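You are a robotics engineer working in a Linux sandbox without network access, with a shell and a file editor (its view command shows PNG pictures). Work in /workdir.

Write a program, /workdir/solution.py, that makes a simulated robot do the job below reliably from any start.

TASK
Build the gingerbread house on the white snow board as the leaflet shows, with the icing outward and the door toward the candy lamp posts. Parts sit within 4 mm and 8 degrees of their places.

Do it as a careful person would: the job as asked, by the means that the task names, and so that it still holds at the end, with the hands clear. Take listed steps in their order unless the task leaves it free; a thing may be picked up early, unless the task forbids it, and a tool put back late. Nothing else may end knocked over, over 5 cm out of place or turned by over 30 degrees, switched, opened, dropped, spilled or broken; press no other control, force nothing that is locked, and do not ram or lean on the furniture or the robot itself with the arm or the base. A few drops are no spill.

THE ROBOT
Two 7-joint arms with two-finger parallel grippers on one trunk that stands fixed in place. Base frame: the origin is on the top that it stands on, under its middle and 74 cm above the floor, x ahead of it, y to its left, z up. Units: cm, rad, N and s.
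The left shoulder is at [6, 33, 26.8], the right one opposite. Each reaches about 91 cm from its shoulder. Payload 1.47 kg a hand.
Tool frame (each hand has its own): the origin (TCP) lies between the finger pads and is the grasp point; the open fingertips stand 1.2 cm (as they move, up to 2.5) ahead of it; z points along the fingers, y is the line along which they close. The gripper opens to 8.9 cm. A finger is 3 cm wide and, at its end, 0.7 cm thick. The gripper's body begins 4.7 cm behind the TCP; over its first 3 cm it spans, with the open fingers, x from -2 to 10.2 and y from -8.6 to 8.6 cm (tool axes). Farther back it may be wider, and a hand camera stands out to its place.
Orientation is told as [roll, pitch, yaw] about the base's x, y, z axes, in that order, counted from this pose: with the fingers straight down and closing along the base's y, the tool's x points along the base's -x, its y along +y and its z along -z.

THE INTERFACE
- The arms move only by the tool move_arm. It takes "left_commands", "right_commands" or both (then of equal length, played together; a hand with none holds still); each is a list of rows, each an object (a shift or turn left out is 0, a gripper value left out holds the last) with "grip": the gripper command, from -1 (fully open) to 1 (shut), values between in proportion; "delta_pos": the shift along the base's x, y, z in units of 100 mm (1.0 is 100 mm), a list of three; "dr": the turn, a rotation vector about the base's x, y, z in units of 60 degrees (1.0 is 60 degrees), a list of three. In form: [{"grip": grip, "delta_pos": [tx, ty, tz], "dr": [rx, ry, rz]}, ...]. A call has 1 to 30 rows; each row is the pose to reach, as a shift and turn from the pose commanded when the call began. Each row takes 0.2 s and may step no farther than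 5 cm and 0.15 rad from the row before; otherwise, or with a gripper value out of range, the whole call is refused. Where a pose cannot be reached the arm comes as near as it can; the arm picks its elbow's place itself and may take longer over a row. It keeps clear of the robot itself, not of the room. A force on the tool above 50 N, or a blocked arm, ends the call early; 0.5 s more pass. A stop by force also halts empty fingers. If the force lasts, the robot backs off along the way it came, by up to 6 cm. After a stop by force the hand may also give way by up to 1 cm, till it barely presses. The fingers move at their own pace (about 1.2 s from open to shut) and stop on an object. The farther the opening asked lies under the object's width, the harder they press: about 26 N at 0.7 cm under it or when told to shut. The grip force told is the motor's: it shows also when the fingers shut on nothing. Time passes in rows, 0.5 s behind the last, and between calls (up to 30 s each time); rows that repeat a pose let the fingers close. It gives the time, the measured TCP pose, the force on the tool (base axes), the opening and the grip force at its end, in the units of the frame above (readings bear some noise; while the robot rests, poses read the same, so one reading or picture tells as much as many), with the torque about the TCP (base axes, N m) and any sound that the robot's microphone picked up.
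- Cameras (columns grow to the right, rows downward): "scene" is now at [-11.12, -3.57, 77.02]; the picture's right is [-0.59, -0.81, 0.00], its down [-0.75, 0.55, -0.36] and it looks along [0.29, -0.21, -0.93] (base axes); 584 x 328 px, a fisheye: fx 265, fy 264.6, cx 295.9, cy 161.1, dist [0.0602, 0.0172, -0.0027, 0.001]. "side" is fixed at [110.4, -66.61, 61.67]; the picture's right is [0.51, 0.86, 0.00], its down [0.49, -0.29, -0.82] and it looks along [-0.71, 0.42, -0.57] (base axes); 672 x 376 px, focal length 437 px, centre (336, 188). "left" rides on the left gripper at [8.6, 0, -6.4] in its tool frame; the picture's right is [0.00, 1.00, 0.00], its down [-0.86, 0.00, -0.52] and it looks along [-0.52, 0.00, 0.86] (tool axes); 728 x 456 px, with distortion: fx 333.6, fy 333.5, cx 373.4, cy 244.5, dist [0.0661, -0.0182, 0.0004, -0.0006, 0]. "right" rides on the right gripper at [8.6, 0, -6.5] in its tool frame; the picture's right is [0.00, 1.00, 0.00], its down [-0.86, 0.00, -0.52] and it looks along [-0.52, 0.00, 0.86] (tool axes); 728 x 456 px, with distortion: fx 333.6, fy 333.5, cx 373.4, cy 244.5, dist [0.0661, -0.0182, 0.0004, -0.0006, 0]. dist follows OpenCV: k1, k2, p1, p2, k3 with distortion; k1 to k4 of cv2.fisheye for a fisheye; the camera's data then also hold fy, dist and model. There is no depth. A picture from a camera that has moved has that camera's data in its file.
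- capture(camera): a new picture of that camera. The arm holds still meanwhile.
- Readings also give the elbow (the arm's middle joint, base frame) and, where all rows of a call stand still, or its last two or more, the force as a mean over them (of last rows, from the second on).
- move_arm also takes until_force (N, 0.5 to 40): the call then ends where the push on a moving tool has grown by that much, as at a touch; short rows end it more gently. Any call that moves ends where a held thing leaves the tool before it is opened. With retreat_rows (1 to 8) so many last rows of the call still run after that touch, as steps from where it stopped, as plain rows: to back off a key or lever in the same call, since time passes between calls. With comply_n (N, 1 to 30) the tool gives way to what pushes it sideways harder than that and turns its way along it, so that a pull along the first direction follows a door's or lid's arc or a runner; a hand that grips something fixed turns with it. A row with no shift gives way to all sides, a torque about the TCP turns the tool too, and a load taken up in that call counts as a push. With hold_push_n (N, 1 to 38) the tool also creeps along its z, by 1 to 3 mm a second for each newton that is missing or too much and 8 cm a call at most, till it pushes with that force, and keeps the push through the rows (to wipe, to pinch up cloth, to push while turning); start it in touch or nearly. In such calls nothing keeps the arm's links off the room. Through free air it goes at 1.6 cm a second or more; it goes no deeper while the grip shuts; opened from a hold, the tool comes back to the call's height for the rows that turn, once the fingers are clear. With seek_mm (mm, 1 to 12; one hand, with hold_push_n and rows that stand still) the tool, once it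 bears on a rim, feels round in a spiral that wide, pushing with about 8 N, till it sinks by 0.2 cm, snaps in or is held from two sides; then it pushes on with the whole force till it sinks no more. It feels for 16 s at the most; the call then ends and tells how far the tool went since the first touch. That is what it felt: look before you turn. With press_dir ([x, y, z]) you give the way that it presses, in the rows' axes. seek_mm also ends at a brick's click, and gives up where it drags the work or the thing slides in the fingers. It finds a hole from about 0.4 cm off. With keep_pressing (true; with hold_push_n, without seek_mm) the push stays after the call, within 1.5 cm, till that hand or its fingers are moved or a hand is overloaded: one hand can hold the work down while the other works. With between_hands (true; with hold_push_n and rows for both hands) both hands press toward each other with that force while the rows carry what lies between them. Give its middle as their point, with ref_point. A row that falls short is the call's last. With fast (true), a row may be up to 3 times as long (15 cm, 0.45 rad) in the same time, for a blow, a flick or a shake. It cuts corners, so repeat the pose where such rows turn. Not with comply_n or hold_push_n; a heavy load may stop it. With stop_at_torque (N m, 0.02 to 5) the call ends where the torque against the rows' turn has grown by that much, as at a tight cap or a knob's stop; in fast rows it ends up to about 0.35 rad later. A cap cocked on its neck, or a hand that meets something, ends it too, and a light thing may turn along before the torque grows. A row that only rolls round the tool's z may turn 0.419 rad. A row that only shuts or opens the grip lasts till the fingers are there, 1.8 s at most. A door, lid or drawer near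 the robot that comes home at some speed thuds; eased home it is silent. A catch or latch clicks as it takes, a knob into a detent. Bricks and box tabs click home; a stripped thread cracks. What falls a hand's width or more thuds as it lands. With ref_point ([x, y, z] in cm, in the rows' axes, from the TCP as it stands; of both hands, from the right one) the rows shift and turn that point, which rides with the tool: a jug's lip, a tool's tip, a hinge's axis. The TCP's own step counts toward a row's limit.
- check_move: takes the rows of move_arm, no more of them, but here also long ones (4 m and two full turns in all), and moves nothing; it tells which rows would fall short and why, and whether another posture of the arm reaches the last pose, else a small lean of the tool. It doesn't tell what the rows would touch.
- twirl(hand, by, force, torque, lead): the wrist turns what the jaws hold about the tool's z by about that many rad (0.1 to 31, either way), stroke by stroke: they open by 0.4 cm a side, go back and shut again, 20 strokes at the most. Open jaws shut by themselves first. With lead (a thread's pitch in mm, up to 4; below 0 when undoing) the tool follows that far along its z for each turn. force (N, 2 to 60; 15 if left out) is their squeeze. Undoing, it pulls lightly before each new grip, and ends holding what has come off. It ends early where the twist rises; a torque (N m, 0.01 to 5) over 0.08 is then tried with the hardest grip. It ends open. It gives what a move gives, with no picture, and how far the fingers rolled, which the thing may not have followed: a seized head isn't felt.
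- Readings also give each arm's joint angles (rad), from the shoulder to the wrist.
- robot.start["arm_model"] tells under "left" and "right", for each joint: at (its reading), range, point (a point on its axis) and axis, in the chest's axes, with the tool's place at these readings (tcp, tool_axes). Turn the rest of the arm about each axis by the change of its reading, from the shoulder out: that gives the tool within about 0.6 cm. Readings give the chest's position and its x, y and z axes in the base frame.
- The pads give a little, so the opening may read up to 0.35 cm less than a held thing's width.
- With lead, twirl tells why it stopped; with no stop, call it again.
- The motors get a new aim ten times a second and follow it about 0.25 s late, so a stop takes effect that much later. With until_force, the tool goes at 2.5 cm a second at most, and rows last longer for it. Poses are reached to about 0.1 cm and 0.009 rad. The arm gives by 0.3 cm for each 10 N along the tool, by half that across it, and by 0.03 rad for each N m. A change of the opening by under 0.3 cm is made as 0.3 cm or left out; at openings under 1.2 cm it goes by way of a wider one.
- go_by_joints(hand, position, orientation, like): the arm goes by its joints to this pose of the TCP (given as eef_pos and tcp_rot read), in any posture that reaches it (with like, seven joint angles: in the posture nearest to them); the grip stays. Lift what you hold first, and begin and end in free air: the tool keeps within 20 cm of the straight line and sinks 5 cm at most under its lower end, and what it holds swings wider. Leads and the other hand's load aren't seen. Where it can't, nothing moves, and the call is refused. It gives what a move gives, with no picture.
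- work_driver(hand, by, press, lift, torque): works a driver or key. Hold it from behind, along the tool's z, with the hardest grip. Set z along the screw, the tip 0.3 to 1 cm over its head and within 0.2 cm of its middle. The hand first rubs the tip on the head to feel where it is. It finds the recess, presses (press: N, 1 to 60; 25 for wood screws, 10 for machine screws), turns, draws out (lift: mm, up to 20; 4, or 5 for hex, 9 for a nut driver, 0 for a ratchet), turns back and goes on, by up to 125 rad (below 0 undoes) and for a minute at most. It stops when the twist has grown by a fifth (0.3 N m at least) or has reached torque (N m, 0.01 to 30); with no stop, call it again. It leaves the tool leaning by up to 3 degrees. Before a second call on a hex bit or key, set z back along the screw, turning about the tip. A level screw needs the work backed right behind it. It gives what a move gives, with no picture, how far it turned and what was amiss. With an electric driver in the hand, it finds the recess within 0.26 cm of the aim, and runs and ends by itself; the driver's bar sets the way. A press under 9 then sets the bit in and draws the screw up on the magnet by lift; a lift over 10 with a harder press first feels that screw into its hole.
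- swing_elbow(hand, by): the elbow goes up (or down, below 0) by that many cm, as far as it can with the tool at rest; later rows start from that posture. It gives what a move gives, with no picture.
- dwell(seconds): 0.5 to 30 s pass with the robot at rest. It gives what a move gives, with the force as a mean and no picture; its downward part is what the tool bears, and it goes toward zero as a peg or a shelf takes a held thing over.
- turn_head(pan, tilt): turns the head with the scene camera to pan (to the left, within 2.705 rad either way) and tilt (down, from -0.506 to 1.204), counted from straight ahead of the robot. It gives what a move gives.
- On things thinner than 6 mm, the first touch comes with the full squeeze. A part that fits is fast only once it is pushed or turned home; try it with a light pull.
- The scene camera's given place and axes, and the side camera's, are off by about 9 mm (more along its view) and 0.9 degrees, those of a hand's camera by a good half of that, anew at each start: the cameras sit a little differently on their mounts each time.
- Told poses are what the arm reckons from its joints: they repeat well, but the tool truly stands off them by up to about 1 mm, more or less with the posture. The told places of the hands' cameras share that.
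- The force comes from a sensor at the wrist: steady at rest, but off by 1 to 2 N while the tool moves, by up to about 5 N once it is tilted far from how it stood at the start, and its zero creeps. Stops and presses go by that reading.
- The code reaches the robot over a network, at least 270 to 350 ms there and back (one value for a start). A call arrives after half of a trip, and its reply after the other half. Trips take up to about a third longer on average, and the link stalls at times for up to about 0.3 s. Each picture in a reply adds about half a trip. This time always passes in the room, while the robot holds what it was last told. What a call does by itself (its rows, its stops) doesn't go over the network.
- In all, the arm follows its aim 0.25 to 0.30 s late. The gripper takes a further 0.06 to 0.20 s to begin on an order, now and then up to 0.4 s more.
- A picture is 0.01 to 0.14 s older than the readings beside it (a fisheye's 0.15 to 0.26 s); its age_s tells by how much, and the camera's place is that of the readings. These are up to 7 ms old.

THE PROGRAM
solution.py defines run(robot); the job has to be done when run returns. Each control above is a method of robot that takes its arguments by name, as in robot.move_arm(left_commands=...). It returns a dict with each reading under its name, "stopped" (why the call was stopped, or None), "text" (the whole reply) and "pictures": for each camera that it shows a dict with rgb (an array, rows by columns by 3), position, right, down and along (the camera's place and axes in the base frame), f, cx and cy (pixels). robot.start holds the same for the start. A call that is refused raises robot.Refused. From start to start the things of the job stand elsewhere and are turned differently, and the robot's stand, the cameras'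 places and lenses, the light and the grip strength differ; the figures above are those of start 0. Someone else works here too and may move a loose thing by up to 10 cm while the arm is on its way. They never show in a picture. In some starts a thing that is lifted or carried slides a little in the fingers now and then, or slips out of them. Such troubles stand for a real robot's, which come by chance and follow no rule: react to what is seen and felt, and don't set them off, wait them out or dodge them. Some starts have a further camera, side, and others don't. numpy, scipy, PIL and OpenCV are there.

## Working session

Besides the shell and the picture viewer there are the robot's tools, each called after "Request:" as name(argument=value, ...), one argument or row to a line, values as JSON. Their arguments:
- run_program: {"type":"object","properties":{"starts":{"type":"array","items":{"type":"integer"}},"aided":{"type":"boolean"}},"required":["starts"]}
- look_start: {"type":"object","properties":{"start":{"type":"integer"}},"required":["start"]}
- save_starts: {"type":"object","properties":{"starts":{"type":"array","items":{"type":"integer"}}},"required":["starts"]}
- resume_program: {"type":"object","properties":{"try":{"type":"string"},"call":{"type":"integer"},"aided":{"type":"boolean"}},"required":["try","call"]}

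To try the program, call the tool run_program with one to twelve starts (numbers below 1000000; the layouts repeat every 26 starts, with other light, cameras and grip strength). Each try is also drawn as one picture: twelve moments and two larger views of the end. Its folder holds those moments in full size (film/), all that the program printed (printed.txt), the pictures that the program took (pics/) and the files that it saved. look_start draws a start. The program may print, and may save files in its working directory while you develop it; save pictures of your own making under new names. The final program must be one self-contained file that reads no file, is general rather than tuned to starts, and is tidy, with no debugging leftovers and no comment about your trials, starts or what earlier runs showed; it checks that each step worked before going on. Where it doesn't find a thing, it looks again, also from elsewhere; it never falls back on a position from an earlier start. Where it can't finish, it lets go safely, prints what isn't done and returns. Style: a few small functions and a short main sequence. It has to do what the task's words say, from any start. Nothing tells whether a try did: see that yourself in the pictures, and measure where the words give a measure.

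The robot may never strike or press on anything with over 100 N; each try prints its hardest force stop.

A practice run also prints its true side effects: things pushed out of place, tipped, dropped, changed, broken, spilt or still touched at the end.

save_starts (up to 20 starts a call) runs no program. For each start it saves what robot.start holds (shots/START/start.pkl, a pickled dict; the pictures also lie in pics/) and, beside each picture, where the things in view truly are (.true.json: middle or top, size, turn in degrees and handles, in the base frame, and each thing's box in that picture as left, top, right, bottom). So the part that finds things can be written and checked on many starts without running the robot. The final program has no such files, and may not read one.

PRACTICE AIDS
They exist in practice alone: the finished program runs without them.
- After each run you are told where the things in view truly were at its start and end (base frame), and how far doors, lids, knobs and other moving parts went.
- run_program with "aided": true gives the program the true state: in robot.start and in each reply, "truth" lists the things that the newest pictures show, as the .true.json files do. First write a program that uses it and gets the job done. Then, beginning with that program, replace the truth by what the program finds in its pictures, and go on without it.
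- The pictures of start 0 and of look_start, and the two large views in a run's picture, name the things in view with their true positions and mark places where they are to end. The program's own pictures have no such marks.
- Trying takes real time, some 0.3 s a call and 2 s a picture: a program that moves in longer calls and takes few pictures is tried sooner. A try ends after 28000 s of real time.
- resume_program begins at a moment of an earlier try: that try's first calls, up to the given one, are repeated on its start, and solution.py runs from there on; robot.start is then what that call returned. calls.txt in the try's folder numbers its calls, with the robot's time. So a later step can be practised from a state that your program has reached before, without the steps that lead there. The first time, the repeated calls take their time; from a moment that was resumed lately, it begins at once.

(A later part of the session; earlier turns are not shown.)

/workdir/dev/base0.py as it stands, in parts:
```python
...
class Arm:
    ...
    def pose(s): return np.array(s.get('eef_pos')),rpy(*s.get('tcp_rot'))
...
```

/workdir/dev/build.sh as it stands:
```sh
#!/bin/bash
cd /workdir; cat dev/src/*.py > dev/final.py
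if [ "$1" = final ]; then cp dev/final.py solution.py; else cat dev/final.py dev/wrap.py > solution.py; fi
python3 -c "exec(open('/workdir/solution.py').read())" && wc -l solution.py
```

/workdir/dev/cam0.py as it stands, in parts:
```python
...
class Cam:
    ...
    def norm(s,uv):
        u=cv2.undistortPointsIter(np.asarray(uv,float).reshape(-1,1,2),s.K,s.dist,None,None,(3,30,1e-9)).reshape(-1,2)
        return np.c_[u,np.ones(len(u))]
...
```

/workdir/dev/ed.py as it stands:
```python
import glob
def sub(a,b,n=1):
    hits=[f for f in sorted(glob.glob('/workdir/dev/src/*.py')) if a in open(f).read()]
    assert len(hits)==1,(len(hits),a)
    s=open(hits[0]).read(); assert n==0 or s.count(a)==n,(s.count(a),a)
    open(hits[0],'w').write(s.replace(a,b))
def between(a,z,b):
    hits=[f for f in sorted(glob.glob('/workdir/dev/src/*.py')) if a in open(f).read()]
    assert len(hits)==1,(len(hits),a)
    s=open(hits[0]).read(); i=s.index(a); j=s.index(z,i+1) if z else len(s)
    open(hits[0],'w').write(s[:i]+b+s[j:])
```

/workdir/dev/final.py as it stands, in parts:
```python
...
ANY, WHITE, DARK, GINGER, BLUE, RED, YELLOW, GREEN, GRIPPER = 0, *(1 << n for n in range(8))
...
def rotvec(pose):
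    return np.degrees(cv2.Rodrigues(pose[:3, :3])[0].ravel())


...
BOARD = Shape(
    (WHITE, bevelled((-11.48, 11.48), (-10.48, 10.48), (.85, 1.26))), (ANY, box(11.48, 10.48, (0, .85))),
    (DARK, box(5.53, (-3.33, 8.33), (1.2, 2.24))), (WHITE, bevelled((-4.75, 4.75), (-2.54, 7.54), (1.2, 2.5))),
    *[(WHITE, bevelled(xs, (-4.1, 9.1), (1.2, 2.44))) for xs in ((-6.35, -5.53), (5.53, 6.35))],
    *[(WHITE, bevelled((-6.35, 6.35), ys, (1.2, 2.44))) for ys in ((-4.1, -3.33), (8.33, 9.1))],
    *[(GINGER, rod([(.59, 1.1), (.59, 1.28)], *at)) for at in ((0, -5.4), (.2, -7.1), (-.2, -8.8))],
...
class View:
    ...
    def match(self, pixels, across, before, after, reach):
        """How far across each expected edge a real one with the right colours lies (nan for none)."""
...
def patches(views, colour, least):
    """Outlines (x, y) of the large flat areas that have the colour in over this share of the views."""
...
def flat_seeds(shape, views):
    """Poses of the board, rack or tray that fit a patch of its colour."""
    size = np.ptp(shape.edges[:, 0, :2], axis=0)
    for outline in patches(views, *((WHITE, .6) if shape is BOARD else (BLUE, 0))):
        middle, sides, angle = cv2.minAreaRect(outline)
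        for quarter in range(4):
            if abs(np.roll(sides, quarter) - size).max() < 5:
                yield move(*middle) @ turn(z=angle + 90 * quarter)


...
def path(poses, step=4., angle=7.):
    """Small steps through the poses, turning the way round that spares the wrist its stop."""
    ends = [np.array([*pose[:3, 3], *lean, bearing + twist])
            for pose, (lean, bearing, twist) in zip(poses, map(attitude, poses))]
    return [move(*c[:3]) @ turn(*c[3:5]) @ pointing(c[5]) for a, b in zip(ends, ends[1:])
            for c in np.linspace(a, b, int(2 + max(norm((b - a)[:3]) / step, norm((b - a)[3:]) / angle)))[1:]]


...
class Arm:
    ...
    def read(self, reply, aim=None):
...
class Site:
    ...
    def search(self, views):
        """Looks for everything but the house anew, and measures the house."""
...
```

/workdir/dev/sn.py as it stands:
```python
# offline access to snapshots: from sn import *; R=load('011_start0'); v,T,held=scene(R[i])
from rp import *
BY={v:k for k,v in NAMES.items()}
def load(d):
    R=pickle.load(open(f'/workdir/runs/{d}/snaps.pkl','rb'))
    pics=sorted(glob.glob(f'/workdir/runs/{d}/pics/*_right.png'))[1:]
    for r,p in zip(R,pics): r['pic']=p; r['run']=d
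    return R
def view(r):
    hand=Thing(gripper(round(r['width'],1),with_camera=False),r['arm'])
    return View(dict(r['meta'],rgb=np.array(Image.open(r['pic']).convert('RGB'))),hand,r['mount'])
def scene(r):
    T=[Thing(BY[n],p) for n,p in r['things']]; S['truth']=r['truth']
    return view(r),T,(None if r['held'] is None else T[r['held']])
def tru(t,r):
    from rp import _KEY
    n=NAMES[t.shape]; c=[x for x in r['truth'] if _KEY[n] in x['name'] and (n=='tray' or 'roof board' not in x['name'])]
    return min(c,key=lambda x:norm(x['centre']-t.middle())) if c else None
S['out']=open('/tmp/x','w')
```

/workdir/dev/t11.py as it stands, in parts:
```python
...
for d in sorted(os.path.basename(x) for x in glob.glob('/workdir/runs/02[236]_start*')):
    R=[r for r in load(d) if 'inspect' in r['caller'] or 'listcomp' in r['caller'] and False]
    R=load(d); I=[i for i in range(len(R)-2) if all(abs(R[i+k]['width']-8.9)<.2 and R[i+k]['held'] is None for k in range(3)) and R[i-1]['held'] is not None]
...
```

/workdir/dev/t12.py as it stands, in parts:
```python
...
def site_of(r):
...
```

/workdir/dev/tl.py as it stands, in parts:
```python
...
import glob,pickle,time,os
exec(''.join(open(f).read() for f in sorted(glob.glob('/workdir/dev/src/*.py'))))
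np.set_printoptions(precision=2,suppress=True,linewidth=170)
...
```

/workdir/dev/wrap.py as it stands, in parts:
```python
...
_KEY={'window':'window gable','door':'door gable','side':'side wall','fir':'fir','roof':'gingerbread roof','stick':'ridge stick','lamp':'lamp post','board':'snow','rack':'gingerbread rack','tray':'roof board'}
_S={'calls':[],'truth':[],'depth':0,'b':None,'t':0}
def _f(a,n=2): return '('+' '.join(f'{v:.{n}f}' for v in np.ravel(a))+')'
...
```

```bash
cd /workdir/dev; sed -i "s/_S={'calls':\[\],/_S={'fits':[],'calls':[],/" wrap.py; ./build.sh; cat > /tmp/a2.py <<'E'
import sys; sys.path.insert(0,'/workdir/dev')
from t12 import *
for d in sorted(os.path.basename(x) for x in glob.glob('/workdir/runs/0[23][7890]_start*'))[int(sys.argv[1])::2]:
    R=load(d); I=[i for i in range(7,len(R)-6) if all('survey' in R[i+k]['caller'] or 'listcomp' in R[i+k]['caller'] for k in range(7)) and 'survey' not in R[i-1]['caller']]
    for i in I[-1:]:
        V=[view(r) for r in R[i:i+7]]; T=site_of(R[i]); out=[]
        if T.board.pose is None: continue
        for least in (.6,.45,.3,.15):
            o=[]
            for outline in patches(V,WHITE,least):
                m,s,a=cv2.minAreaRect(outline)
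                if norm(np.array(m)-T.board.pose[:2,3])<10: o.append(f'{s[0]:.0f}x{s[1]:.0f} off {norm(np.array(m)-T.board.pose[:2,3]):.1f} ang {(a-rotvec(T.board.pose)[2]+45)%90-45:.0f}')
            out.append(f'{least}: '+','.join(o))
        print(d,len(T.built),' | '.join(out))
E
python3 /tmp/a2.py 0 & python3 /tmp/a2.py 1; wait
```

```text
1206 solution.py
027_start438 7 0.6: 21x23 off 0.2 ang 1 | 0.45: 21x23 off 0.3 ang 0 | 0.3: 21x24 off 0.4 ang 0 | 0.15: 
027_start446 6 0.6: 21x10 off 8.3 ang -2 | 0.45: 21x12 off 7.3 ang -2,10x21 off 6.2 ang 0 | 0.3: 25x21 off 0.9 ang -0 | 0.15: 25x25 off 0.8 ang 2
027_start470 5 0.6:  | 0.45: 21x11 off 5.7 ang 0,21x11 off 6.3 ang -1 | 0.3: 21x23 off 0.4 ang -0 | 0.15: 25x24 off 1.9 ang 0
028_start436 7 0.6: 21x10 off 7.0 ang -3 | 0.45: 23x21 off 0.3 ang -0 | 0.3: 24x24 off 0.8 ang -3 | 0.15: 
028_start462 7 0.6: 21x10 off 6.9 ang -3 | 0.45: 23x21 off 0.3 ang -0 | 0.3: 23x24 off 1.8 ang -1 | 0.15: 24x30 off 2.3 ang -2
028_start476 7 0.6: 22x11 off 7.6 ang 13,21x9 off 7.0 ang 0 | 0.45: 21x23 off 0.3 ang 0 | 0.3: 22x23 off 0.6 ang 0 | 0.15: 
029_start520 7 0.6:  | 0.45: 21x12 off 5.1 ang 0,21x11 off 6.6 ang -1 | 0.3: 26x23 off 0.3 ang -1 | 0.15: 32x23 off 1.2 ang 0
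029_start524 4 0.6: 23x21 off 0.3 ang -0 | 0.45: 23x21 off 0.3 ang 0 | 0.3: 23x21 off 0.4 ang -0 | 0.15: 23x21 off 0.3 ang 0
030_start530 7 0.6:  | 0.45: 21x23 off 0.4 ang 0 | 0.3: 22x23 off 0.7 ang -0 | 0.15: 
030_start532 9 0.6:  | 0.45: 21x18 off 2.7 ang 1 | 0.3: 22x23 off 0.5 ang -0 | 0.15: 
030_start536 9 0.6:  | 0.45: 21x23 off 0.3 ang -0 | 0.3: 21x23 off 0.4 ang -0 | 0.15: 
030_start538 4 0.6: 23x21 off 0.3 ang -0 | 0.45: 23x21 off 0.3 ang -0 | 0.3: 23x21 off 0.3 ang -0 | 0.15: 23x21 off 0.3 ang -0
020_start1 0 0.6: 21x23 off 0.3 ang 0 | 0.45: 21x23 off 0.3 ang -0 | 0.3: 21x23 off 0.3 ang -0 | 0.15: 21x23 off 0.3 ang -0
027_start439 4 0.6: 21x23 off 0.3 ang 0 | 0.45: 21x23 off 0.3 ang -0 | 0.3: 22x24 off 0.5 ang 0 | 0.15: 
027_start462 4 0.6: 23x21 off 0.3 ang 0 | 0.45: 23x21 off 0.3 ang 0 | 0.3: 23x21 off 0.3 ang -0 | 0.15: 26x24 off 0.9 ang -2
027_start476 4 0.6: 21x23 off 0.3 ang 0 | 0.45: 21x23 off 0.3 ang 0 | 0.3: 21x23 off 0.4 ang 0 | 0.15: 27x24 off 2.9 ang 1
028_start439 7 0.6: 21x13 off 5.1 ang 0 | 0.45: 22x23 off 0.3 ang -0 | 0.3: 23x23 off 1.1 ang 0 | 0.15: 
028_start470 7 0.6:  | 0.45: 21x23 off 0.4 ang -0 | 0.3: 22x24 off 0.5 ang -1 | 0.15: 
028_start498 6 0.6: 21x12 off 7.9 ang -2 | 0.45: 25x21 off 1.2 ang 0 | 0.3: 25x21 off 1.4 ang -0 | 0.15: 24x26 off 2.1 ang -2
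029_start523 4 0.6: 23x21 off 0.3 ang -0 | 0.45: 23x21 off 0.3 ang 0 | 0.3: 23x21 off 0.3 ang 0 | 0.15: 23x21 off 0.3 ang -0
029_start525 7 0.6: 23x21 off 0.3 ang 0 | 0.45: 23x21 off 0.3 ang -0 | 0.3: 24x25 off 2.0 ang 0 | 0.15: 
029_start545 4 0.6: 23x21 off 0.4 ang 0 | 0.45: 23x21 off 0.3 ang 0 | 0.3: 23x21 off 0.3 ang 0 | 0.15: 23x21 off 0.3 ang 0
030_start529 6 0.6: 21x12 off 5.9 ang -3 | 0.45: 23x21 off 0.3 ang 0 | 0.3: 23x23 off 1.2 ang -0 | 0.15: 24x27 off 2.8 ang -1
030_start533 7 0.6: 20x23 off 0.3 ang 2 | 0.45: 21x23 off 0.4 ang 0 | 0.3: 22x23 off 0.6 ang 0 | 0.15: 
030_start535 8 0.6: 23x21 off 0.3 ang 0 | 0.45: 23x21 off 0.3 ang -0 | 0.3: 23x23 off 1.0 ang 0 | 0.15: 
030_start537 5 0.6: 21x23 off 0.3 ang 0 | 0.45: 21x23 off 0.4 ang -0 | 0.3: 21x23 off 0.4 ang 0 | 0.15: 31x23 off 2.2 ang -1
```

```bash
cd /workdir/dev; python3 - <<'E'
from ed import *
sub('''    for outline in patches(views, *((WHITE, .6) if shape is BOARD else (BLUE, 0))):
''','''    for outline in patches(views, WHITE, .6) + patches(views, WHITE, .3) if shape is BOARD else patches(views, BLUE, 0):
''')
E
./build.sh; awk 'length>120' final.py
```

```text
1206 solution.py
```

Request:
resume_program(
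  try="030_start532",
  call=343,
  aided=true,
)

```text
start 532: the program ran to its end; ended at 1926 s after 388 calls; force stops 0; side effects: none; picture: runs/032_start532/film.png
truly, at the start (base frame, cm): white snow board middle [50.1, -21.2, 1.2], turned 0.0 degrees; gingerbread window gable middle [23.5, -6.8, 6.5], turned 0.0 degrees; gingerbread door gable middle [23.5, -12.4, 6.5], turned 0.0 degrees; gingerbread side wall middle [23.5, -18.0, 4.2], turned 0.0 degrees; gingerbread side wall middle [23.5, -23.6, 4.2], turned 0.0 degrees; gingerbread roof middle [72.5, -8.6, 2.3], turned 90.0 degrees; gingerbread roof middle [72.5, -20.2, 2.3], turned 90.0 degrees; peppermint ridge stick middle [72.5, -29.2, 2.3], turned 90.0 degrees; candy lamp post middle [14.0, -24.7, 2.8], turned 30.0 degrees; candy lamp post middle [33.2, -24.2, 2.8], turned 159.0 degrees; iced fir cookie middle [23.5, -29.2, 4.4], turned 0.0 degrees; gingerbread leaflet middle [38.9, 11.5, 13.3], turned -12.0 degrees; gingerbread rack middle [23.5, -18.0, 1.2], turned 0.0 degrees; roof board middle [72.5, -18.0, 1.1], turned 0.0 degrees
truly, at the end (base frame, cm): white snow board middle [50.0, -21.2, 1.2], turned -1.0 degrees; gingerbread window gable middle [50.2, -13.2, 6.7], turned 179.0 degrees; gingerbread door gable middle [50.0, -24.1, 6.7], turned -1.0 degrees; gingerbread side wall middle [55.2, -18.8, 4.4], turned 89.0 degrees; gingerbread side wall middle [45.0, -18.6, 4.4], turned -91.0 degrees; gingerbread roof middle [54.2, -18.7, 10.7], turned -1.0 degrees; gingerbread roof middle [45.9, -18.6, 10.7], turned -1.0 degrees; peppermint ridge stick middle [50.1, -18.8, 13.1], turned 179.0 degrees; candy lamp post middle [47.1, -28.9, 4.0], turned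 -89.0 degrees; candy lamp post middle [52.7, -29.0, 4.0], turned 27.0 degrees; iced fir cookie middle [23.5, -29.2, 4.4], turned 0.0 degrees; gingerbread rack middle [23.5, -18.0, 1.2], turned 0.0 degrees; gingerbread leaflet middle [38.9, 11.5, 13.3], turned -12.0 degrees; roof board middle [72.5, -18.0, 1.1], turned 0.0 degrees
right wall: no part for it is within reach
right wall: no part for it is within reach
right wall: no part for it is within reach
right wall: no part for it is within reach
right wall: no part for it is within reach
right wall: no part for it is within reach
right wall: no part for it is within reach
right wall: no part for it is within reach
Not done: right wall, left wall, fir
```

Request:
run_program(
  starts=[532,536,544,540,546,547,548,549,550,551,552,553],
  aided=true,
)

```text
start 532: the program ran to its end; ended at 879 s after 361 calls; force stops 0; side effects: none; picture: runs/033_start532/film.png
truly, at the start (base frame, cm): white snow board middle [50.1, -21.2, 1.2], turned 0.0 degrees; gingerbread window gable middle [23.5, -6.8, 6.5], turned 0.0 degrees; gingerbread door gable middle [23.5, -12.4, 6.5], turned 0.0 degrees; gingerbread side wall middle [23.5, -18.0, 4.2], turned 0.0 degrees; gingerbread side wall middle [23.5, -23.6, 4.2], turned 0.0 degrees; gingerbread roof middle [72.5, -8.6, 2.3], turned 90.0 degrees; gingerbread roof middle [72.5, -20.2, 2.3], turned 90.0 degrees; peppermint ridge stick middle [72.5, -29.2, 2.3], turned 90.0 degrees; candy lamp post middle [14.0, -24.7, 2.8], turned 30.0 degrees; candy lamp post middle [33.2, -24.2, 2.8], turned 159.0 degrees; iced fir cookie middle [23.5, -29.2, 4.4], turned 0.0 degrees; gingerbread leaflet middle [38.9, 11.5, 13.3], turned -12.0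 degrees; gingerbread rack middle [23.5, -18.0, 1.2], turned 0.0 degrees; roof board middle [72.5, -18.0, 1.1], turned 0.0 degrees
truly, at the end (base frame, cm): white snow board middle [50.2, -21.2, 1.2], turned 0.0 degrees; gingerbread window gable middle [50.2, -13.2, 6.7], turned 179.0 degrees; gingerbread door gable middle [50.1, -24.2, 6.7], turned 0.0 degrees; gingerbread side wall middle [55.4, -18.8, 4.4], turned 90.0 degrees; gingerbread side wall middle [45.1, -18.7, 4.4], turned -90.0 degrees; gingerbread roof middle [54.3, -18.7, 10.7], turned -1.0 degrees; gingerbread roof middle [46.1, -18.7, 10.7], turned 179.0 degrees; peppermint ridge stick middle [50.2, -18.7, 13.1], turned 179.0 degrees; candy lamp post middle [47.3, -29.0, 4.0], turned -87.0 degrees; candy lamp post middle [52.9, -29.0, 4.0], turned 14.0 degrees; iced fir cookie middle [58.1, -28.4, 4.6], turned -1.0 degrees; gingerbread rack middle [23.5, -18.0, 1.2], turned 0.0 degrees; gingerbread leaflet middle [38.9, 11.5, 13.3], turned -12.0 degrees; roof board middle [72.5, -18.0, 1.1], turned 0.0 degrees
right roof: stopped in row 6 (right hand): the held thing left the tool; the commanded pose is now the measured one
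The house is built.

start 536: the program ran to its end; ended at 788 s after 340 calls; force stops 0; side effects: none; picture: runs/033_start536/film.png
truly, at the start (base frame, cm): white snow board middle [48.3, -17.3, 1.2], turned -5.0 degrees; gingerbread window gable middle [23.5, -6.8, 6.5], turned 0.0 degrees; gingerbread door gable middle [23.5, -12.4, 6.5], turned 0.0 degrees; gingerbread side wall middle [23.5, -18.0, 4.2], turned 0.0 degrees; gingerbread side wall middle [23.5, -23.6, 4.2], turned 0.0 degrees; gingerbread roof middle [72.7, -8.8, 2.3], turned 91.0 degrees; gingerbread roof middle [72.8, -20.4, 2.3], turned 91.0 degrees; peppermint ridge stick middle [72.9, -29.4, 2.3], turned 91.0 degrees; candy lamp post middle [14.1, -20.2, 2.8], turned -137.0 degrees; candy lamp post middle [31.7, -24.5, 3.8], turned -127.0 degrees; iced fir cookie middle [23.5, -29.2, 4.4], turned 0.0 degrees; gingerbread leaflet middle [45.2, 12.1, 13.3], turned 0.0 degrees; gingerbread rack middle [23.5, -18.0, 1.2], turned 0.0 degrees
truly, at the end (base frame, cm): white snow board middle [48.4, -17.3, 1.2], turned -5.0 degrees; gingerbread window gable middle [49.2, -9.4, 6.7], turned 174.0 degrees; gingerbread door gable middle [48.1, -20.3, 6.7], turned -5.0 degrees; gingerbread side wall middle [53.8, -15.3, 4.4], turned 85.0 degrees; gingerbread side wall middle [43.5, -14.3, 4.4], turned -95.0 degrees; gingerbread roof middle [44.5, -14.4, 10.7], turned 174.0 degrees; gingerbread roof middle [52.7, -15.2, 10.7], turned -6.0 degrees; peppermint ridge stick middle [48.6, -14.9, 13.1], turned 174.0 degrees; candy lamp post middle [44.9, -24.8, 4.0], turned 83.0 degrees; candy lamp post middle [50.4, -25.3, 4.0], turned 112.0 degrees; iced fir cookie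 middle [55.7, -25.2, 4.6], turned -5.0 degrees; gingerbread rack middle [23.5, -18.0, 1.2], turned 0.0 degrees; gingerbread leaflet middle [45.2, 12.1, 13.3], turned 0.0 degrees; roof board middle [72.8, -18.2, 1.1], turned 1.0 degrees
The house is built.

start 544: the program ran to its end; ended at 925 s after 397 calls; force stops 0; side effects: none; picture: runs/033_start544/film.png
truly, at the start (base frame, cm): white snow board middle [51.3, -20.4, 1.2], turned -3.0 degrees; gingerbread window gable middle [23.5, -6.8, 6.5], turned 0.0 degrees; gingerbread door gable middle [23.5, -12.4, 6.5], turned 0.0 degrees; gingerbread side wall middle [23.5, -18.0, 4.2], turned 0.0 degrees; gingerbread side wall middle [23.5, -23.6, 4.2], turned 0.0 degrees; gingerbread roof middle [76.2, -9.6, 2.3], turned 86.0 degrees; gingerbread roof middle [75.4, -21.2, 2.3], turned 86.0 degrees; peppermint ridge stick middle [74.7, -30.2, 2.3], turned 86.0 degrees; candy lamp post middle [12.0, -18.3, 2.8], turned 75.0 degrees; candy lamp post middle [34.8, -25.0, 0.7], turned 88.0 degrees; iced fir cookie middle [23.5, -29.2, 4.4], turned 0.0 degrees; gingerbread leaflet middle [37.6, 9.9, 13.3], turned -1.0 degrees; gingerbread rack middle [23.5, -18.0, 1.2], turned 0.0 degrees
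truly, at the end (base frame, cm): white snow board middle [50.9, -20.4, 1.2], turned -3.0 degrees; gingerbread window gable middle [51.4, -12.5, 6.7], turned 177.0 degrees; gingerbread door gable middle [50.8, -23.4, 6.7], turned -3.0 degrees; gingerbread side wall middle [56.3, -18.2, 4.4], turned 87.0 degrees; gingerbread side wall middle [46.0, -17.7, 4.4], turned -93.0 degrees; gingerbread roof middle [55.2, -18.2, 10.7], turned -3.0 degrees; gingerbread roof middle [47.0, -17.7, 10.7], turned 177.0 degrees; peppermint ridge stick middle [51.1, -17.8, 13.1], turned -4.0 degrees; candy lamp post middle [47.7, -28.0, 4.0], turned -69.0 degrees; candy lamp post middle [53.3, -28.4, 4.0], turned -101.0 degrees; iced fir cookie middle [58.5, -28.0, 4.6], turned -4.0 degrees; gingerbread rack middle [23.5, -18.0, 1.2], turned 0.0 degrees; gingerbread leaflet middle [37.6, 9.9, 13.3], turned -1.0 degrees; roof board middle [75.5, -19.0, 1.1], turned -4.0 degrees
The house is built.

start 540: the program ran to its end; ended at 912 s after 383 calls; force stops 0; side effects: none; picture: runs/033_start540/film.png
truly, at the start (base frame, cm): white snow board middle [49.4, -20.7, 1.2], turned 3.0 degrees; gingerbread window gable middle [23.5, -6.8, 6.5], turned 0.0 degrees; gingerbread door gable middle [23.5, -12.4, 6.5], turned 0.0 degrees; gingerbread side wall middle [23.5, -18.0, 4.2], turned 0.0 degrees; gingerbread side wall middle [23.5, -23.6, 4.2], turned 0.0 degrees; gingerbread roof middle [74.7, -8.9, 2.3], turned 91.0 degrees; gingerbread roof middle [75.0, -20.5, 2.3], turned 91.0 degrees; peppermint ridge stick middle [75.2, -29.5, 2.3], turned 91.0 degrees; candy lamp post middle [15.7, -17.9, 3.8], turned -73.0 degrees; candy lamp post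 middle [33.4, -21.4, 2.8], turned 175.0 degrees; iced fir cookie middle [23.5, -29.2, 4.4], turned 0.0 degrees; gingerbread leaflet middle [45.0, 10.1, 13.3], turned 5.0 degrees; gingerbread rack middle [23.5, -18.0, 1.2], turned 0.0 degrees
truly, at the end (base frame, cm): white snow board middle [49.4, -20.7, 1.2], turned 3.0 degrees; gingerbread window gable middle [48.8, -12.7, 6.7], turned -177.0 degrees; gingerbread door gable middle [49.5, -23.7, 6.7], turned 3.0 degrees; gingerbread side wall middle [54.3, -17.8, 4.4], turned 94.0 degrees; gingerbread side wall middle [44.1, -18.6, 4.4], turned -86.0 degrees; gingerbread roof middle [53.3, -18.1, 10.7], turned 4.0 degrees; gingerbread roof middle [45.1, -18.4, 10.7], turned -176.0 degrees; peppermint ridge stick middle [49.2, -18.3, 13.1], turned -176.0 degrees; candy lamp post middle [47.0, -28.6, 4.0], turned 118.0 degrees; candy lamp post middle [52.6, -28.3, 4.0], turned 0.0 degrees; iced fir cookie middle [57.7, -27.4, 4.6], turned 3.0 degrees; gingerbread rack middle [23.5, -18.0, 1.2], turned 0.0 degrees; gingerbread leaflet middle [45.0, 10.1, 13.3], turned 5.0 degrees; roof board middle [74.9, -18.3, 1.1], turned 1.0 degrees
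right roof: a part has moved
The house is built.

start 546: the program ran to its end; ended at 1022 s after 439 calls; force stops 0; side effects: none; picture: runs/033_start546/film.png
truly, at the start (base frame, cm): white snow board middle [50.2, -19.8, 1.2], turned -14.0 degrees; gingerbread window gable middle [23.5, -6.8, 6.5], turned 0.0 degrees; gingerbread door gable middle [23.5, -12.4, 6.5], turned 0.0 degrees; gingerbread side wall middle [23.5, -18.0, 4.2], turned 0.0 degrees; gingerbread side wall middle [23.5, -23.6, 4.2], turned 0.0 degrees; gingerbread roof middle [75.9, -10.2, 2.3], turned 86.0 degrees; gingerbread roof middle [75.2, -21.7, 2.3], turned 86.0 degrees; peppermint ridge stick middle [74.6, -30.7, 2.3], turned 86.0 degrees; candy lamp post middle [22.4, -33.2, 2.8], turned -145.0 degrees; candy lamp post middle [34.7, -24.9, 1.1], turned 130.0 degrees; iced fir cookie middle [23.5, -29.2, 4.4], turned 0.0 degrees; gingerbread leaflet middle [50.8, 10.9, 13.3], turned 5.0 degrees; gingerbread rack middle [23.5, -18.0, 1.2], turned 0.0 degrees; roof board middle [75.3, -19.5, 1.1], turned -4.0 degrees
truly, at the end (base frame, cm): white snow board middle [50.1, -19.7, 1.2], turned -14.0 degrees; gingerbread window gable middle [52.0, -12.1, 6.7], turned 166.0 degrees; gingerbread door gable middle [49.3, -22.7, 6.7], turned -14.0 degrees; gingerbread side wall middle [55.7, -18.6, 4.4], turned 76.0 degrees; gingerbread side wall middle [45.7, -16.1, 4.4], turned -104.0 degrees; gingerbread roof middle [54.7, -18.4, 10.7], turned -14.0 degrees; gingerbread roof middle [46.7, -16.3, 10.7], turned 166.0 degrees; peppermint ridge stick middle [50.7, -17.5, 13.1], turned 166.0 degrees; candy lamp post middle [45.5, -26.7, 4.0], turned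 127.0 degrees; candy lamp post middle [50.9, -28.0, 4.0], turned -87.0 degrees; iced fir cookie middle [56.1, -28.7, 4.6], turned -14.0 degrees; gingerbread rack middle [23.5, -18.0, 1.2], turned 0.0 degrees; gingerbread leaflet middle [50.8, 10.9, 13.3], turned 5.0 degrees; roof board middle [75.3, -19.5, 1.1], turned -4.0 degrees
right lamp post: the fingers missed the part
The house is built.

start 547: the program ran to its end; ended at 1104 s after 371 calls; force stops 0; side effects: none; picture: runs/033_start547/film.png
truly, at the start (base frame, cm): white snow board middle [50.2, -21.2, 1.2], turned -2.0 degrees; gingerbread window gable middle [23.5, -6.8, 6.5], turned 0.0 degrees; gingerbread door gable middle [23.5, -12.4, 6.5], turned 0.0 degrees; gingerbread side wall middle [23.5, -18.0, 4.2], turned 0.0 degrees; gingerbread side wall middle [23.5, -23.6, 4.2], turned 0.0 degrees; gingerbread roof middle [72.5, -8.6, 2.3], turned 90.0 degrees; gingerbread roof middle [72.5, -20.2, 2.3], turned 90.0 degrees; peppermint ridge stick middle [72.5, -29.2, 2.3], turned 90.0 degrees; candy lamp post middle [11.4, -24.1, 2.8], turned 49.0 degrees; candy lamp post middle [29.6, -26.6, 3.8], turned 14.0 degrees; iced fir cookie middle [23.5, -29.2, 4.4], turned 0.0 degrees; gingerbread leaflet middle [42.4, 11.7, 13.3], turned 2.0 degrees; gingerbread rack middle [23.5, -18.0, 1.2], turned 0.0 degrees; roof board middle [72.5, -18.0, 1.1], turned 0.0 degrees
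truly, at the end (base frame, cm): white snow board middle [50.2, -21.2, 1.2], turned -2.0 degrees; gingerbread window gable middle [49.3, -19.0, 2.7], turned -171.0 degrees; gingerbread door gable middle [23.5, -12.4, 6.5], turned 0.0 degrees; gingerbread side wall middle [23.5, -18.0, 4.2], turned 0.0 degrees; gingerbread side wall middle [23.5, -23.6, 4.2], turned 0.0 degrees; gingerbread roof middle [72.5, -8.6, 2.3], turned 90.0 degrees; gingerbread roof middle [72.5, -20.2, 2.3], turned 90.0 degrees; peppermint ridge stick middle [72.5, -29.2, 2.3], turned 90.0 degrees; candy lamp post middle [11.4, -24.1, 2.8], turned 49.0 degrees; candy lamp post middle [29.6, -26.6, 3.8], turned 14.0 degrees; iced fir cookie middle [23.5, -29.2, 4.4], turned 0.0 degrees; gingerbread rack middle [23.5, -18.0, 1.2], turned 0.0 degrees; gingerbread leaflet middle [42.4, 11.7, 13.3], turned 2.0 degrees; roof board middle [72.5, -18.0, 1.1], turned 0.0 degrees
window gable: stopped in row 13 (right hand): the held thing left the tool; the commanded pose is now the measured one
window gable: no part for it is within reach
window gable: no part for it is within reach
window gable: no part for it is within reach
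window gable: no part for it is within reach
window gable: no part for it is within reach
window gable: no part for it is within reach
window gable: no part for it is within reach
Not done: window gable, door gable, right wall, left wall, left roof, right roof, ridge stick, right lamp post, left lamp post, fir

start 548: the program ran to its end; ended at 756 s after 331 calls; force stops 0; side effects: none; picture: runs/033_start548/film.png
truly, at the start (base frame, cm): white snow board middle [48.5, -18.7, 1.2], turned -16.0 degrees; gingerbread window gable middle [24.4, -9.3, 6.5], turned -2.0 degrees; gingerbread door gable middle [24.2, -14.9, 6.5], turned -2.0 degrees; gingerbread side wall middle [24.1, -20.5, 4.2], turned -2.0 degrees; gingerbread side wall middle [23.9, -26.1, 4.2], turned -2.0 degrees; gingerbread roof middle [73.7, -9.5, 2.3], turned 89.0 degrees; gingerbread roof middle [73.4, -21.1, 2.3], turned 89.0 degrees; peppermint ridge stick middle [73.2, -30.1, 2.3], turned 89.0 degrees; candy lamp post middle [12.8, -20.9, 2.8], turned 74.0 degrees; candy lamp post middle [29.8, -29.4, 3.8], turned -179.0 degrees; iced fir cookie middle [23.7, -31.7, 4.4], turned -2.0 degrees; gingerbread leaflet middle [44.9, 9.8, 13.3], turned 1.0 degrees; gingerbread rack middle [24.1, -20.5, 1.2], turned -2.0 degrees; roof board middle [73.5, -18.9, 1.1], turned -1.0 degrees
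truly, at the end (base frame, cm): white snow board middle [48.4, -18.7, 1.2], turned -16.0 degrees; gingerbread window gable middle [50.7, -11.0, 6.7], turned 164.0 degrees; gingerbread door gable middle [47.6, -21.6, 6.7], turned -16.0 degrees; gingerbread side wall middle [54.1, -17.8, 4.4], turned 73.0 degrees; gingerbread side wall middle [44.2, -15.0, 4.4], turned -106.0 degrees; gingerbread roof middle [53.1, -17.4, 10.7], turned -17.0 degrees; gingerbread roof middle [45.2, -15.1, 10.7], turned 163.0 degrees; peppermint ridge stick middle [49.2, -16.3, 13.1], turned 163.0 degrees; candy lamp post middle [43.6, -25.4, 4.0], turned -66.0 degrees; candy lamp post middle [48.9, -27.0, 4.0], turned 70.0 degrees; iced fir cookie middle [54.1, -27.9, 4.6], turned -16.0 degrees; gingerbread rack middle [24.1, -20.5, 1.2], turned -2.0 degrees; gingerbread leaflet middle [44.9, 9.8, 13.3], turned 1.0 degrees; roof board middle [73.5, -18.9, 1.1], turned -1.0 degrees
The house is built.

start 549: the program ran to its end; ended at 780 s after 333 calls; force stops 0; side effects: none; picture: runs/033_start549/film.png
truly, at the start (base frame, cm): white snow board middle [49.0, -19.9, 1.2], turned 3.0 degrees; gingerbread window gable middle [23.5, -6.8, 6.5], turned 0.0 degrees; gingerbread door gable middle [23.5, -12.4, 6.5], turned 0.0 degrees; gingerbread side wall middle [23.5, -18.0, 4.2], turned 0.0 degrees; gingerbread side wall middle [23.5, -23.6, 4.2], turned 0.0 degrees; gingerbread roof middle [75.9, -9.0, 2.3], turned 88.0 degrees; gingerbread roof middle [75.6, -20.6, 2.3], turned 88.0 degrees; peppermint ridge stick middle [75.3, -29.6, 2.3], turned 88.0 degrees; candy lamp post middle [11.7, -11.9, 2.8], turned -170.0 degrees; candy lamp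 post middle [33.7, -29.2, 2.8], turned 74.0 degrees; iced fir cookie middle [23.5, -29.2, 4.4], turned 0.0 degrees; gingerbread leaflet middle [36.5, 11.1, 13.3], turned -12.0 degrees; gingerbread rack middle [23.5, -18.0, 1.2], turned 0.0 degrees
truly, at the end (base frame, cm): white snow board middle [48.8, -19.9, 1.2], turned 3.0 degrees; gingerbread window gable middle [48.4, -12.0, 6.7], turned -178.0 degrees; gingerbread door gable middle [48.9, -22.9, 6.7], turned 3.0 degrees; gingerbread side wall middle [53.8, -17.1, 4.4], turned 93.0 degrees; gingerbread side wall middle [43.5, -17.8, 4.4], turned -88.0 degrees; gingerbread roof middle [52.8, -17.3, 10.7], turned 3.0 degrees; gingerbread roof middle [44.5, -17.5, 10.7], turned -177.0 degrees; peppermint ridge stick middle [48.6, -17.3, 13.1], turned -177.0 degrees; candy lamp post middle [46.3, -27.8, 4.0], turned 39.0 degrees; candy lamp post middle [51.9, -27.5, 4.0], turned -2.0 degrees; iced fir cookie middle [57.1, -26.7, 4.6], turned 3.0 degrees; gingerbread rack middle [23.5, -18.0, 1.2], turned 0.0 degrees; gingerbread leaflet middle [36.5, 11.1, 13.3], turned -12.0 degrees; roof board middle [75.6, -18.4, 1.1], turned -2.0 degrees
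The house is built.

start 550: the program ran to its end; ended at 768 s after 332 calls; force stops 0; side effects: none; picture: runs/033_start550/film.png
truly, at the start (base frame, cm): white snow board middle [49.1, -23.0, 1.2], turned 3.0 degrees; gingerbread window gable middle [23.5, -6.8, 6.5], turned 0.0 degrees; gingerbread door gable middle [23.5, -12.4, 6.5], turned 0.0 degrees; gingerbread side wall middle [23.5, -18.0, 4.2], turned 0.0 degrees; gingerbread side wall middle [23.5, -23.6, 4.2], turned 0.0 degrees; gingerbread roof middle [72.5, -8.6, 2.3], turned 90.0 degrees; gingerbread roof middle [72.5, -20.2, 2.3], turned 90.0 degrees; peppermint ridge stick middle [72.5, -29.2, 2.3], turned 90.0 degrees; candy lamp post middle [12.7, -12.9, 2.8], turned 167.0 degrees; candy lamp post middle [34.0, -18.8, 2.8], turned -48.0 degrees; iced fir cookie middle [23.5, -29.2, 4.4], turned 0.0 degrees; gingerbread leaflet middle [39.7, 10.0, 13.3], turned 0.0 degrees; gingerbread rack middle [23.5, -18.0, 1.2], turned 0.0 degrees; roof board middle [72.5, -18.0, 1.1], turned 0.0 degrees
truly, at the end (base frame, cm): white snow board middle [49.0, -23.0, 1.2], turned 3.0 degrees; gingerbread window gable middle [48.7, -15.0, 6.7], turned -177.0 degrees; gingerbread door gable middle [49.2, -26.0, 6.7], turned 3.0 degrees; gingerbread side wall middle [54.0, -20.2, 4.4], turned 93.0 degrees; gingerbread side wall middle [43.7, -20.9, 4.4], turned -87.0 degrees; gingerbread roof middle [53.0, -20.3, 10.7], turned 3.0 degrees; gingerbread roof middle [44.8, -20.7, 10.7], turned -177.0 degrees; peppermint ridge stick middle [48.9, -20.4, 13.1], turned -177.0 degrees; candy lamp post middle [46.5, -30.9, 4.0], turned 23.0 degrees; candy lamp post middle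 [52.2, -30.7, 4.0], turned -175.0 degrees; iced fir cookie middle [57.4, -29.7, 4.6], turned 3.0 degrees; gingerbread rack middle [23.5, -18.0, 1.2], turned 0.0 degrees; gingerbread leaflet middle [39.7, 10.0, 13.3], turned 0.0 degrees; roof board middle [72.5, -18.0, 1.1], turned 0.0 degrees
The house is built.

start 551: the program ran to its end; ended at 864 s after 361 calls; force stops 0; side effects: none; picture: runs/033_start551/film.png
truly, at the start (base frame, cm): white snow board middle [48.5, -18.0, 1.2], turned 9.0 degrees; gingerbread window gable middle [23.5, -6.8, 6.5], turned 0.0 degrees; gingerbread door gable middle [23.5, -12.4, 6.5], turned 0.0 degrees; gingerbread side wall middle [23.5, -18.0, 4.2], turned 0.0 degrees; gingerbread side wall middle [23.5, -23.6, 4.2], turned 0.0 degrees; gingerbread roof middle [72.5, -8.6, 2.3], turned 90.0 degrees; gingerbread roof middle [72.5, -20.2, 2.3], turned 90.0 degrees; peppermint ridge stick middle [72.5, -29.2, 2.3], turned 90.0 degrees; candy lamp post middle [10.4, -14.8, 2.8], turned 92.0 degrees; candy lamp post middle [34.8, -27.3, 0.7], turned 66.0 degrees; iced fir cookie middle [23.5, -29.2, 4.4], turned 0.0 degrees; gingerbread leaflet middle [48.9, 10.1, 13.3], turned -1.0 degrees; gingerbread rack middle [23.5, -18.0, 1.2], turned 0.0 degrees; roof board middle [72.5, -18.0, 1.1], turned 0.0 degrees
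truly, at the end (base frame, cm): white snow board middle [48.2, -18.1, 1.2], turned 9.0 degrees; gingerbread window gable middle [47.0, -10.2, 6.7], turned -171.0 degrees; gingerbread door gable middle [48.6, -21.0, 6.7], turned 9.0 degrees; gingerbread side wall middle [52.8, -14.8, 4.4], turned 99.0 degrees; gingerbread side wall middle [42.7, -16.4, 4.4], turned -81.0 degrees; gingerbread roof middle [51.9, -15.0, 10.7], turned 9.0 degrees; gingerbread roof middle [43.7, -16.2, 10.7], turned -171.0 degrees; peppermint ridge stick middle [47.8, -15.6, 13.1], turned -171.0 degrees; candy lamp post middle [46.6, -26.3, 4.0], turned -71.0 degrees; candy lamp post middle [52.1, -25.3, 4.0], turned 26.0 degrees; iced fir cookie middle [57.2, -23.9, 4.6], turned 9.0 degrees; gingerbread rack middle [23.5, -18.0, 1.2], turned 0.0 degrees; gingerbread leaflet middle [48.9, 10.1, 13.3], turned -1.0 degrees; roof board middle [72.5, -18.0, 1.1], turned 0.0 degrees
The house is built.

start 552: the program ran to its end; ended at 775 s after 330 calls; force stops 0; side effects: none; picture: runs/033_start552/film.png
truly, at the start (base frame, cm): white snow board middle [48.9, -25.3, 1.2], turned -2.0 degrees; gingerbread window gable middle [23.5, -6.8, 6.5], turned 0.0 degrees; gingerbread door gable middle [23.5, -12.4, 6.5], turned 0.0 degrees; gingerbread side wall middle [23.5, -18.0, 4.2], turned 0.0 degrees; gingerbread side wall middle [23.5, -23.6, 4.2], turned 0.0 degrees; gingerbread roof middle [72.5, -8.6, 2.3], turned 90.0 degrees; gingerbread roof middle [72.5, -20.2, 2.3], turned 90.0 degrees; peppermint ridge stick middle [72.5, -29.2, 2.3], turned 90.0 degrees; candy lamp post middle [15.4, -17.1, 3.8], turned -86.0 degrees; candy lamp post middle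 [34.0, -24.0, 2.8], turned -142.0 degrees; iced fir cookie middle [23.5, -29.2, 4.4], turned 0.0 degrees; gingerbread leaflet middle [51.9, 11.0, 13.3], turned -2.0 degrees; gingerbread rack middle [23.5, -18.0, 1.2], turned 0.0 degrees
truly, at the end (base frame, cm): white snow board middle [48.7, -25.2, 1.2], turned -3.0 degrees; gingerbread window gable middle [49.2, -17.2, 6.7], turned 177.0 degrees; gingerbread door gable middle [48.6, -28.1, 6.7], turned -3.0 degrees; gingerbread side wall middle [43.8, -22.5, 4.4], turned -92.0 degrees; gingerbread side wall middle [54.0, -22.8, 4.4], turned 87.0 degrees; gingerbread roof middle [53.0, -22.8, 10.7], turned -3.0 degrees; gingerbread roof middle [44.7, -22.5, 10.7], turned 177.0 degrees; peppermint ridge stick middle [48.9, -22.6, 13.1], turned 177.0 degrees; candy lamp post middle [45.5, -32.9, 4.0], turned 121.0 degrees; candy lamp post middle [51.1, -33.1, 4.0], turned 90.0 degrees; iced fir cookie middle [56.4, -32.8, 4.6], turned -2.0 degrees; gingerbread rack middle [23.5, -18.0, 1.2], turned 0.0 degrees; roof board middle [72.5, -18.0, 1.1], turned 0.0 degrees; gingerbread leaflet middle [51.9, 11.0, 13.3], turned -2.0 degrees
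The house is built.

start 553: the program ran to its end; ended at 781 s after 327 calls; force stops 0; side effects: none; picture: runs/033_start553/film.png
truly, at the start (base frame, cm): white snow board middle [50.4, -18.7, 1.2], turned -3.0 degrees; gingerbread window gable middle [23.5, -6.8, 6.5], turned 0.0 degrees; gingerbread door gable middle [23.5, -12.4, 6.5], turned 0.0 degrees; gingerbread side wall middle [23.5, -18.0, 4.2], turned 0.0 degrees; gingerbread side wall middle [23.5, -23.6, 4.2], turned 0.0 degrees; gingerbread roof middle [72.5, -8.6, 2.3], turned 90.0 degrees; gingerbread roof middle [72.5, -20.2, 2.3], turned 90.0 degrees; peppermint ridge stick middle [72.5, -29.2, 2.3], turned 90.0 degrees; candy lamp post middle [20.5, -26.3, 3.8], turned -19.0 degrees; candy lamp post middle [32.7, -24.8, 2.8], turned -23.0 degrees; iced fir cookie middle [23.5, -29.2, 4.4], turned 0.0 degrees; gingerbread leaflet middle [38.7, 11.5, 13.3], turned 9.0 degrees; gingerbread rack middle [23.5, -18.0, 1.2], turned 0.0 degrees; roof board middle [72.5, -18.0, 1.1], turned 0.0 degrees
truly, at the end (base frame, cm): white snow board middle [50.2, -18.7, 1.2], turned -3.0 degrees; gingerbread window gable middle [50.6, -10.7, 6.7], turned 177.0 degrees; gingerbread door gable middle [50.0, -21.6, 6.7], turned -3.0 degrees; gingerbread side wall middle [55.4, -16.4, 4.4], turned 87.0 degrees; gingerbread side wall middle [45.1, -16.0, 4.4], turned -93.0 degrees; gingerbread roof middle [54.4, -16.3, 10.7], turned -3.0 degrees; gingerbread roof middle [46.1, -16.0, 10.7], turned 177.0 degrees; peppermint ridge stick middle [50.3, -16.1, 13.1], turned 177.0 degrees; candy lamp post middle [47.0, -26.4, 4.0], turned -73.0 degrees; candy lamp post middle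 [52.6, -26.7, 4.0], turned -89.0 degrees; iced fir cookie middle [57.8, -26.3, 4.6], turned -3.0 degrees; gingerbread rack middle [23.5, -18.0, 1.2], turned 0.0 degrees; gingerbread leaflet middle [38.7, 11.5, 13.3], turned 9.0 degrees; roof board middle [72.5, -18.0, 1.1], turned 0.0 degrees
The house is built.
```

```bash
cd /workdir/dev; cat > /tmp/a3.py <<'E'
import glob,re,collections
tot=0; rows=[]
for d in sorted(glob.glob('/workdir/runs/0[23]*_start*')):
    try: L=open(d+'/out.txt').read().split('\n')
    except Exception: continue
    if d.split('/')[-1][:3] in('020','031','032'): continue
    tot+=1; cur=None; ev=[]; first=False; tg=0
    for l in L:
        m=re.match(r'\[(\d+) (\d+)s\] (.*)',l)
        if not m: continue
        t=int(m[2]); b=m[3].strip()
        if b.startswith('PLAN') and 'none' not in b: cur=b.split()[1]; first=True; base=0
        elif b.startswith('grip '): tg=t; F=b.split()[-1]
        elif b.startswith('load') and 'ERR' in b and first:
            z=float(re.search(r'ERR\(\S+ \S+ (\S+)\)',b)[1]); first=False
            if cur!='roof' and abs(z)>.25 and abs(z)<3: ev.append(f'{cur}:{z}')
            if cur=='roof':
                gz=float(re.search(r'grip \(\S+ \S+ (\S+)\)',b)[1])
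                if gz>3.55: ev.append(f'roof:g{gz}')
        elif b.startswith('stop') and 'left the tool' in b: ev.append(f'OUT-{cur}({t-tg}s,{F}N)')
    if ev: print(d.split('/')[-1],*ev)
print(tot)
E
python3 /tmp/a3.py
```

```text
021_start0 window:1.8 roof:g3.59 OUT-roof(5s,16.0N)
021_start1 roof:g3.57 roof:g3.56
021_start101 door:2.8 side:0.6 side:0.5 roof:g3.61 OUT-roof(4s,12.7N) stick:0.4
021_start4 roof:g3.61 roof:g3.62 lamp:-0.3
022_start260 window:0.5 roof:g3.68 roof:g3.59
022_start261 roof:g3.64 roof:g3.6
022_start262 side:0.4 roof:g3.74
022_start263 roof:g3.61 roof:g3.64
022_start265 roof:g3.63
022_start266 roof:g3.56 roof:g3.63
022_start267 roof:g3.6 roof:g3.7
022_start270 roof:g3.65
022_start273 roof:g3.62 roof:g3.76
022_start275 roof:g3.73 roof:g3.6
022_start281 roof:g3.6 roof:g3.72
022_start284 roof:g3.61 roof:g3.58
023_start286 roof:g3.72 roof:g3.65
023_start291 roof:g3.62 roof:g3.62
023_start296 roof:g3.59 roof:g3.58
023_start299 roof:g3.7
023_start301 roof:g3.57 roof:g3.72
023_start310 roof:g3.61 roof:g3.62
026_start296 roof:g3.61 roof:g3.59
026_start301 roof:g3.65 roof:g3.62
026_start401 side:0.3 roof:g3.65 roof:g3.73
026_start424 roof:g3.6
026_start425 roof:g3.61 roof:g3.63
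026_start428 roof:g3.59 roof:g3.61
026_start430 roof:g3.9 stick:0.4
026_start432 roof:g3.6 roof:g3.64
026_start433 OUT-roof(4s,10.3N) roof:g3.59
026_start434 roof:g3.78 roof:g3.74
026_start435 roof:g3.74 OUT-roof(5s,10.8N) roof:g3.59
026_start436 side:0.5 roof:g3.58
027_start438 roof:g3.63
027_start446 window:0.6 side:0.8 roof:g3.64
027_start470 window:0.3 roof:g3.59
027_start476 door:0.5 side:0.5
028_start436 side:0.7 roof:g3.63
028_start439 roof:g3.6
028_start462 roof:g3.59
028_start470 roof:g3.6 roof:g3.76
028_start476 side:0.7 roof:g3.8 OUT-roof(5s,9.2N)
028_start498 side:0.6 roof:g3.61
029_start520 roof:g3.65 OUT-fallen(1s,3.9N)
029_start521 roof:g3.65 roof:g3.62
029_start522 roof:g3.58 roof:g3.73
029_start523 roof:g3.61 roof:g3.64
029_start524 side:0.3 roof:g3.85
029_start525 roof:g3.62 roof:g3.59
029_start526 roof:g3.63
029_start527 roof:g3.6 roof:g3.66
029_start541 roof:g3.61 roof:g3.64
029_start542 roof:g3.58 roof:g3.58
029_start543 door:0.7 roof:g3.66 roof:g3.9
029_start545 roof:g3.59
030_start528 roof:g3.6
030_start529 roof:g3.58 roof:g3.59 OUT-stick(2s,9.4N)
030_start530 roof:g3.69 roof:g3.6
030_start531 roof:g3.7
030_start532 side:0.7 roof:g3.59 roof:g3.64 fir:0.5
030_start533 roof:g3.66 roof:g3.64
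030_start534 roof:g3.66 OUT-fir(16s,3.3N)
030_start535 window:0.5 OUT-roof(2s,12.0N) roof:g3.62 roof:g3.66
030_start536 OUT-window(5s,18.9N) side:0.6 OUT-roof(2s,11.3N) roof:g3.68 roof:g3.6
030_start537 roof:g3.58 roof:g3.64
030_start538 roof:g3.63
030_start539 roof:g3.6 roof:g3.6
033_start532 side:1.4 roof:g3.69 OUT-roof(2s,13.0N) roof:g3.65
033_start536 side:0.7 roof:g3.65 roof:g3.62
033_start540 roof:g3.6 stick:0.4
033_start544 roof:g3.6 roof:g3.67
033_start546 roof:g3.63 roof:g3.59 stick:0.4
033_start547 OUT-window(11s,26.3N)
033_start549 roof:g3.57
033_start550 side:0.7 roof:g3.58 roof:g3.63
033_start551 roof:g3.56 roof:g3.58
033_start552 roof:g3.59
033_start553 window:1.7 side:0.3 roof:g3.57
95
```

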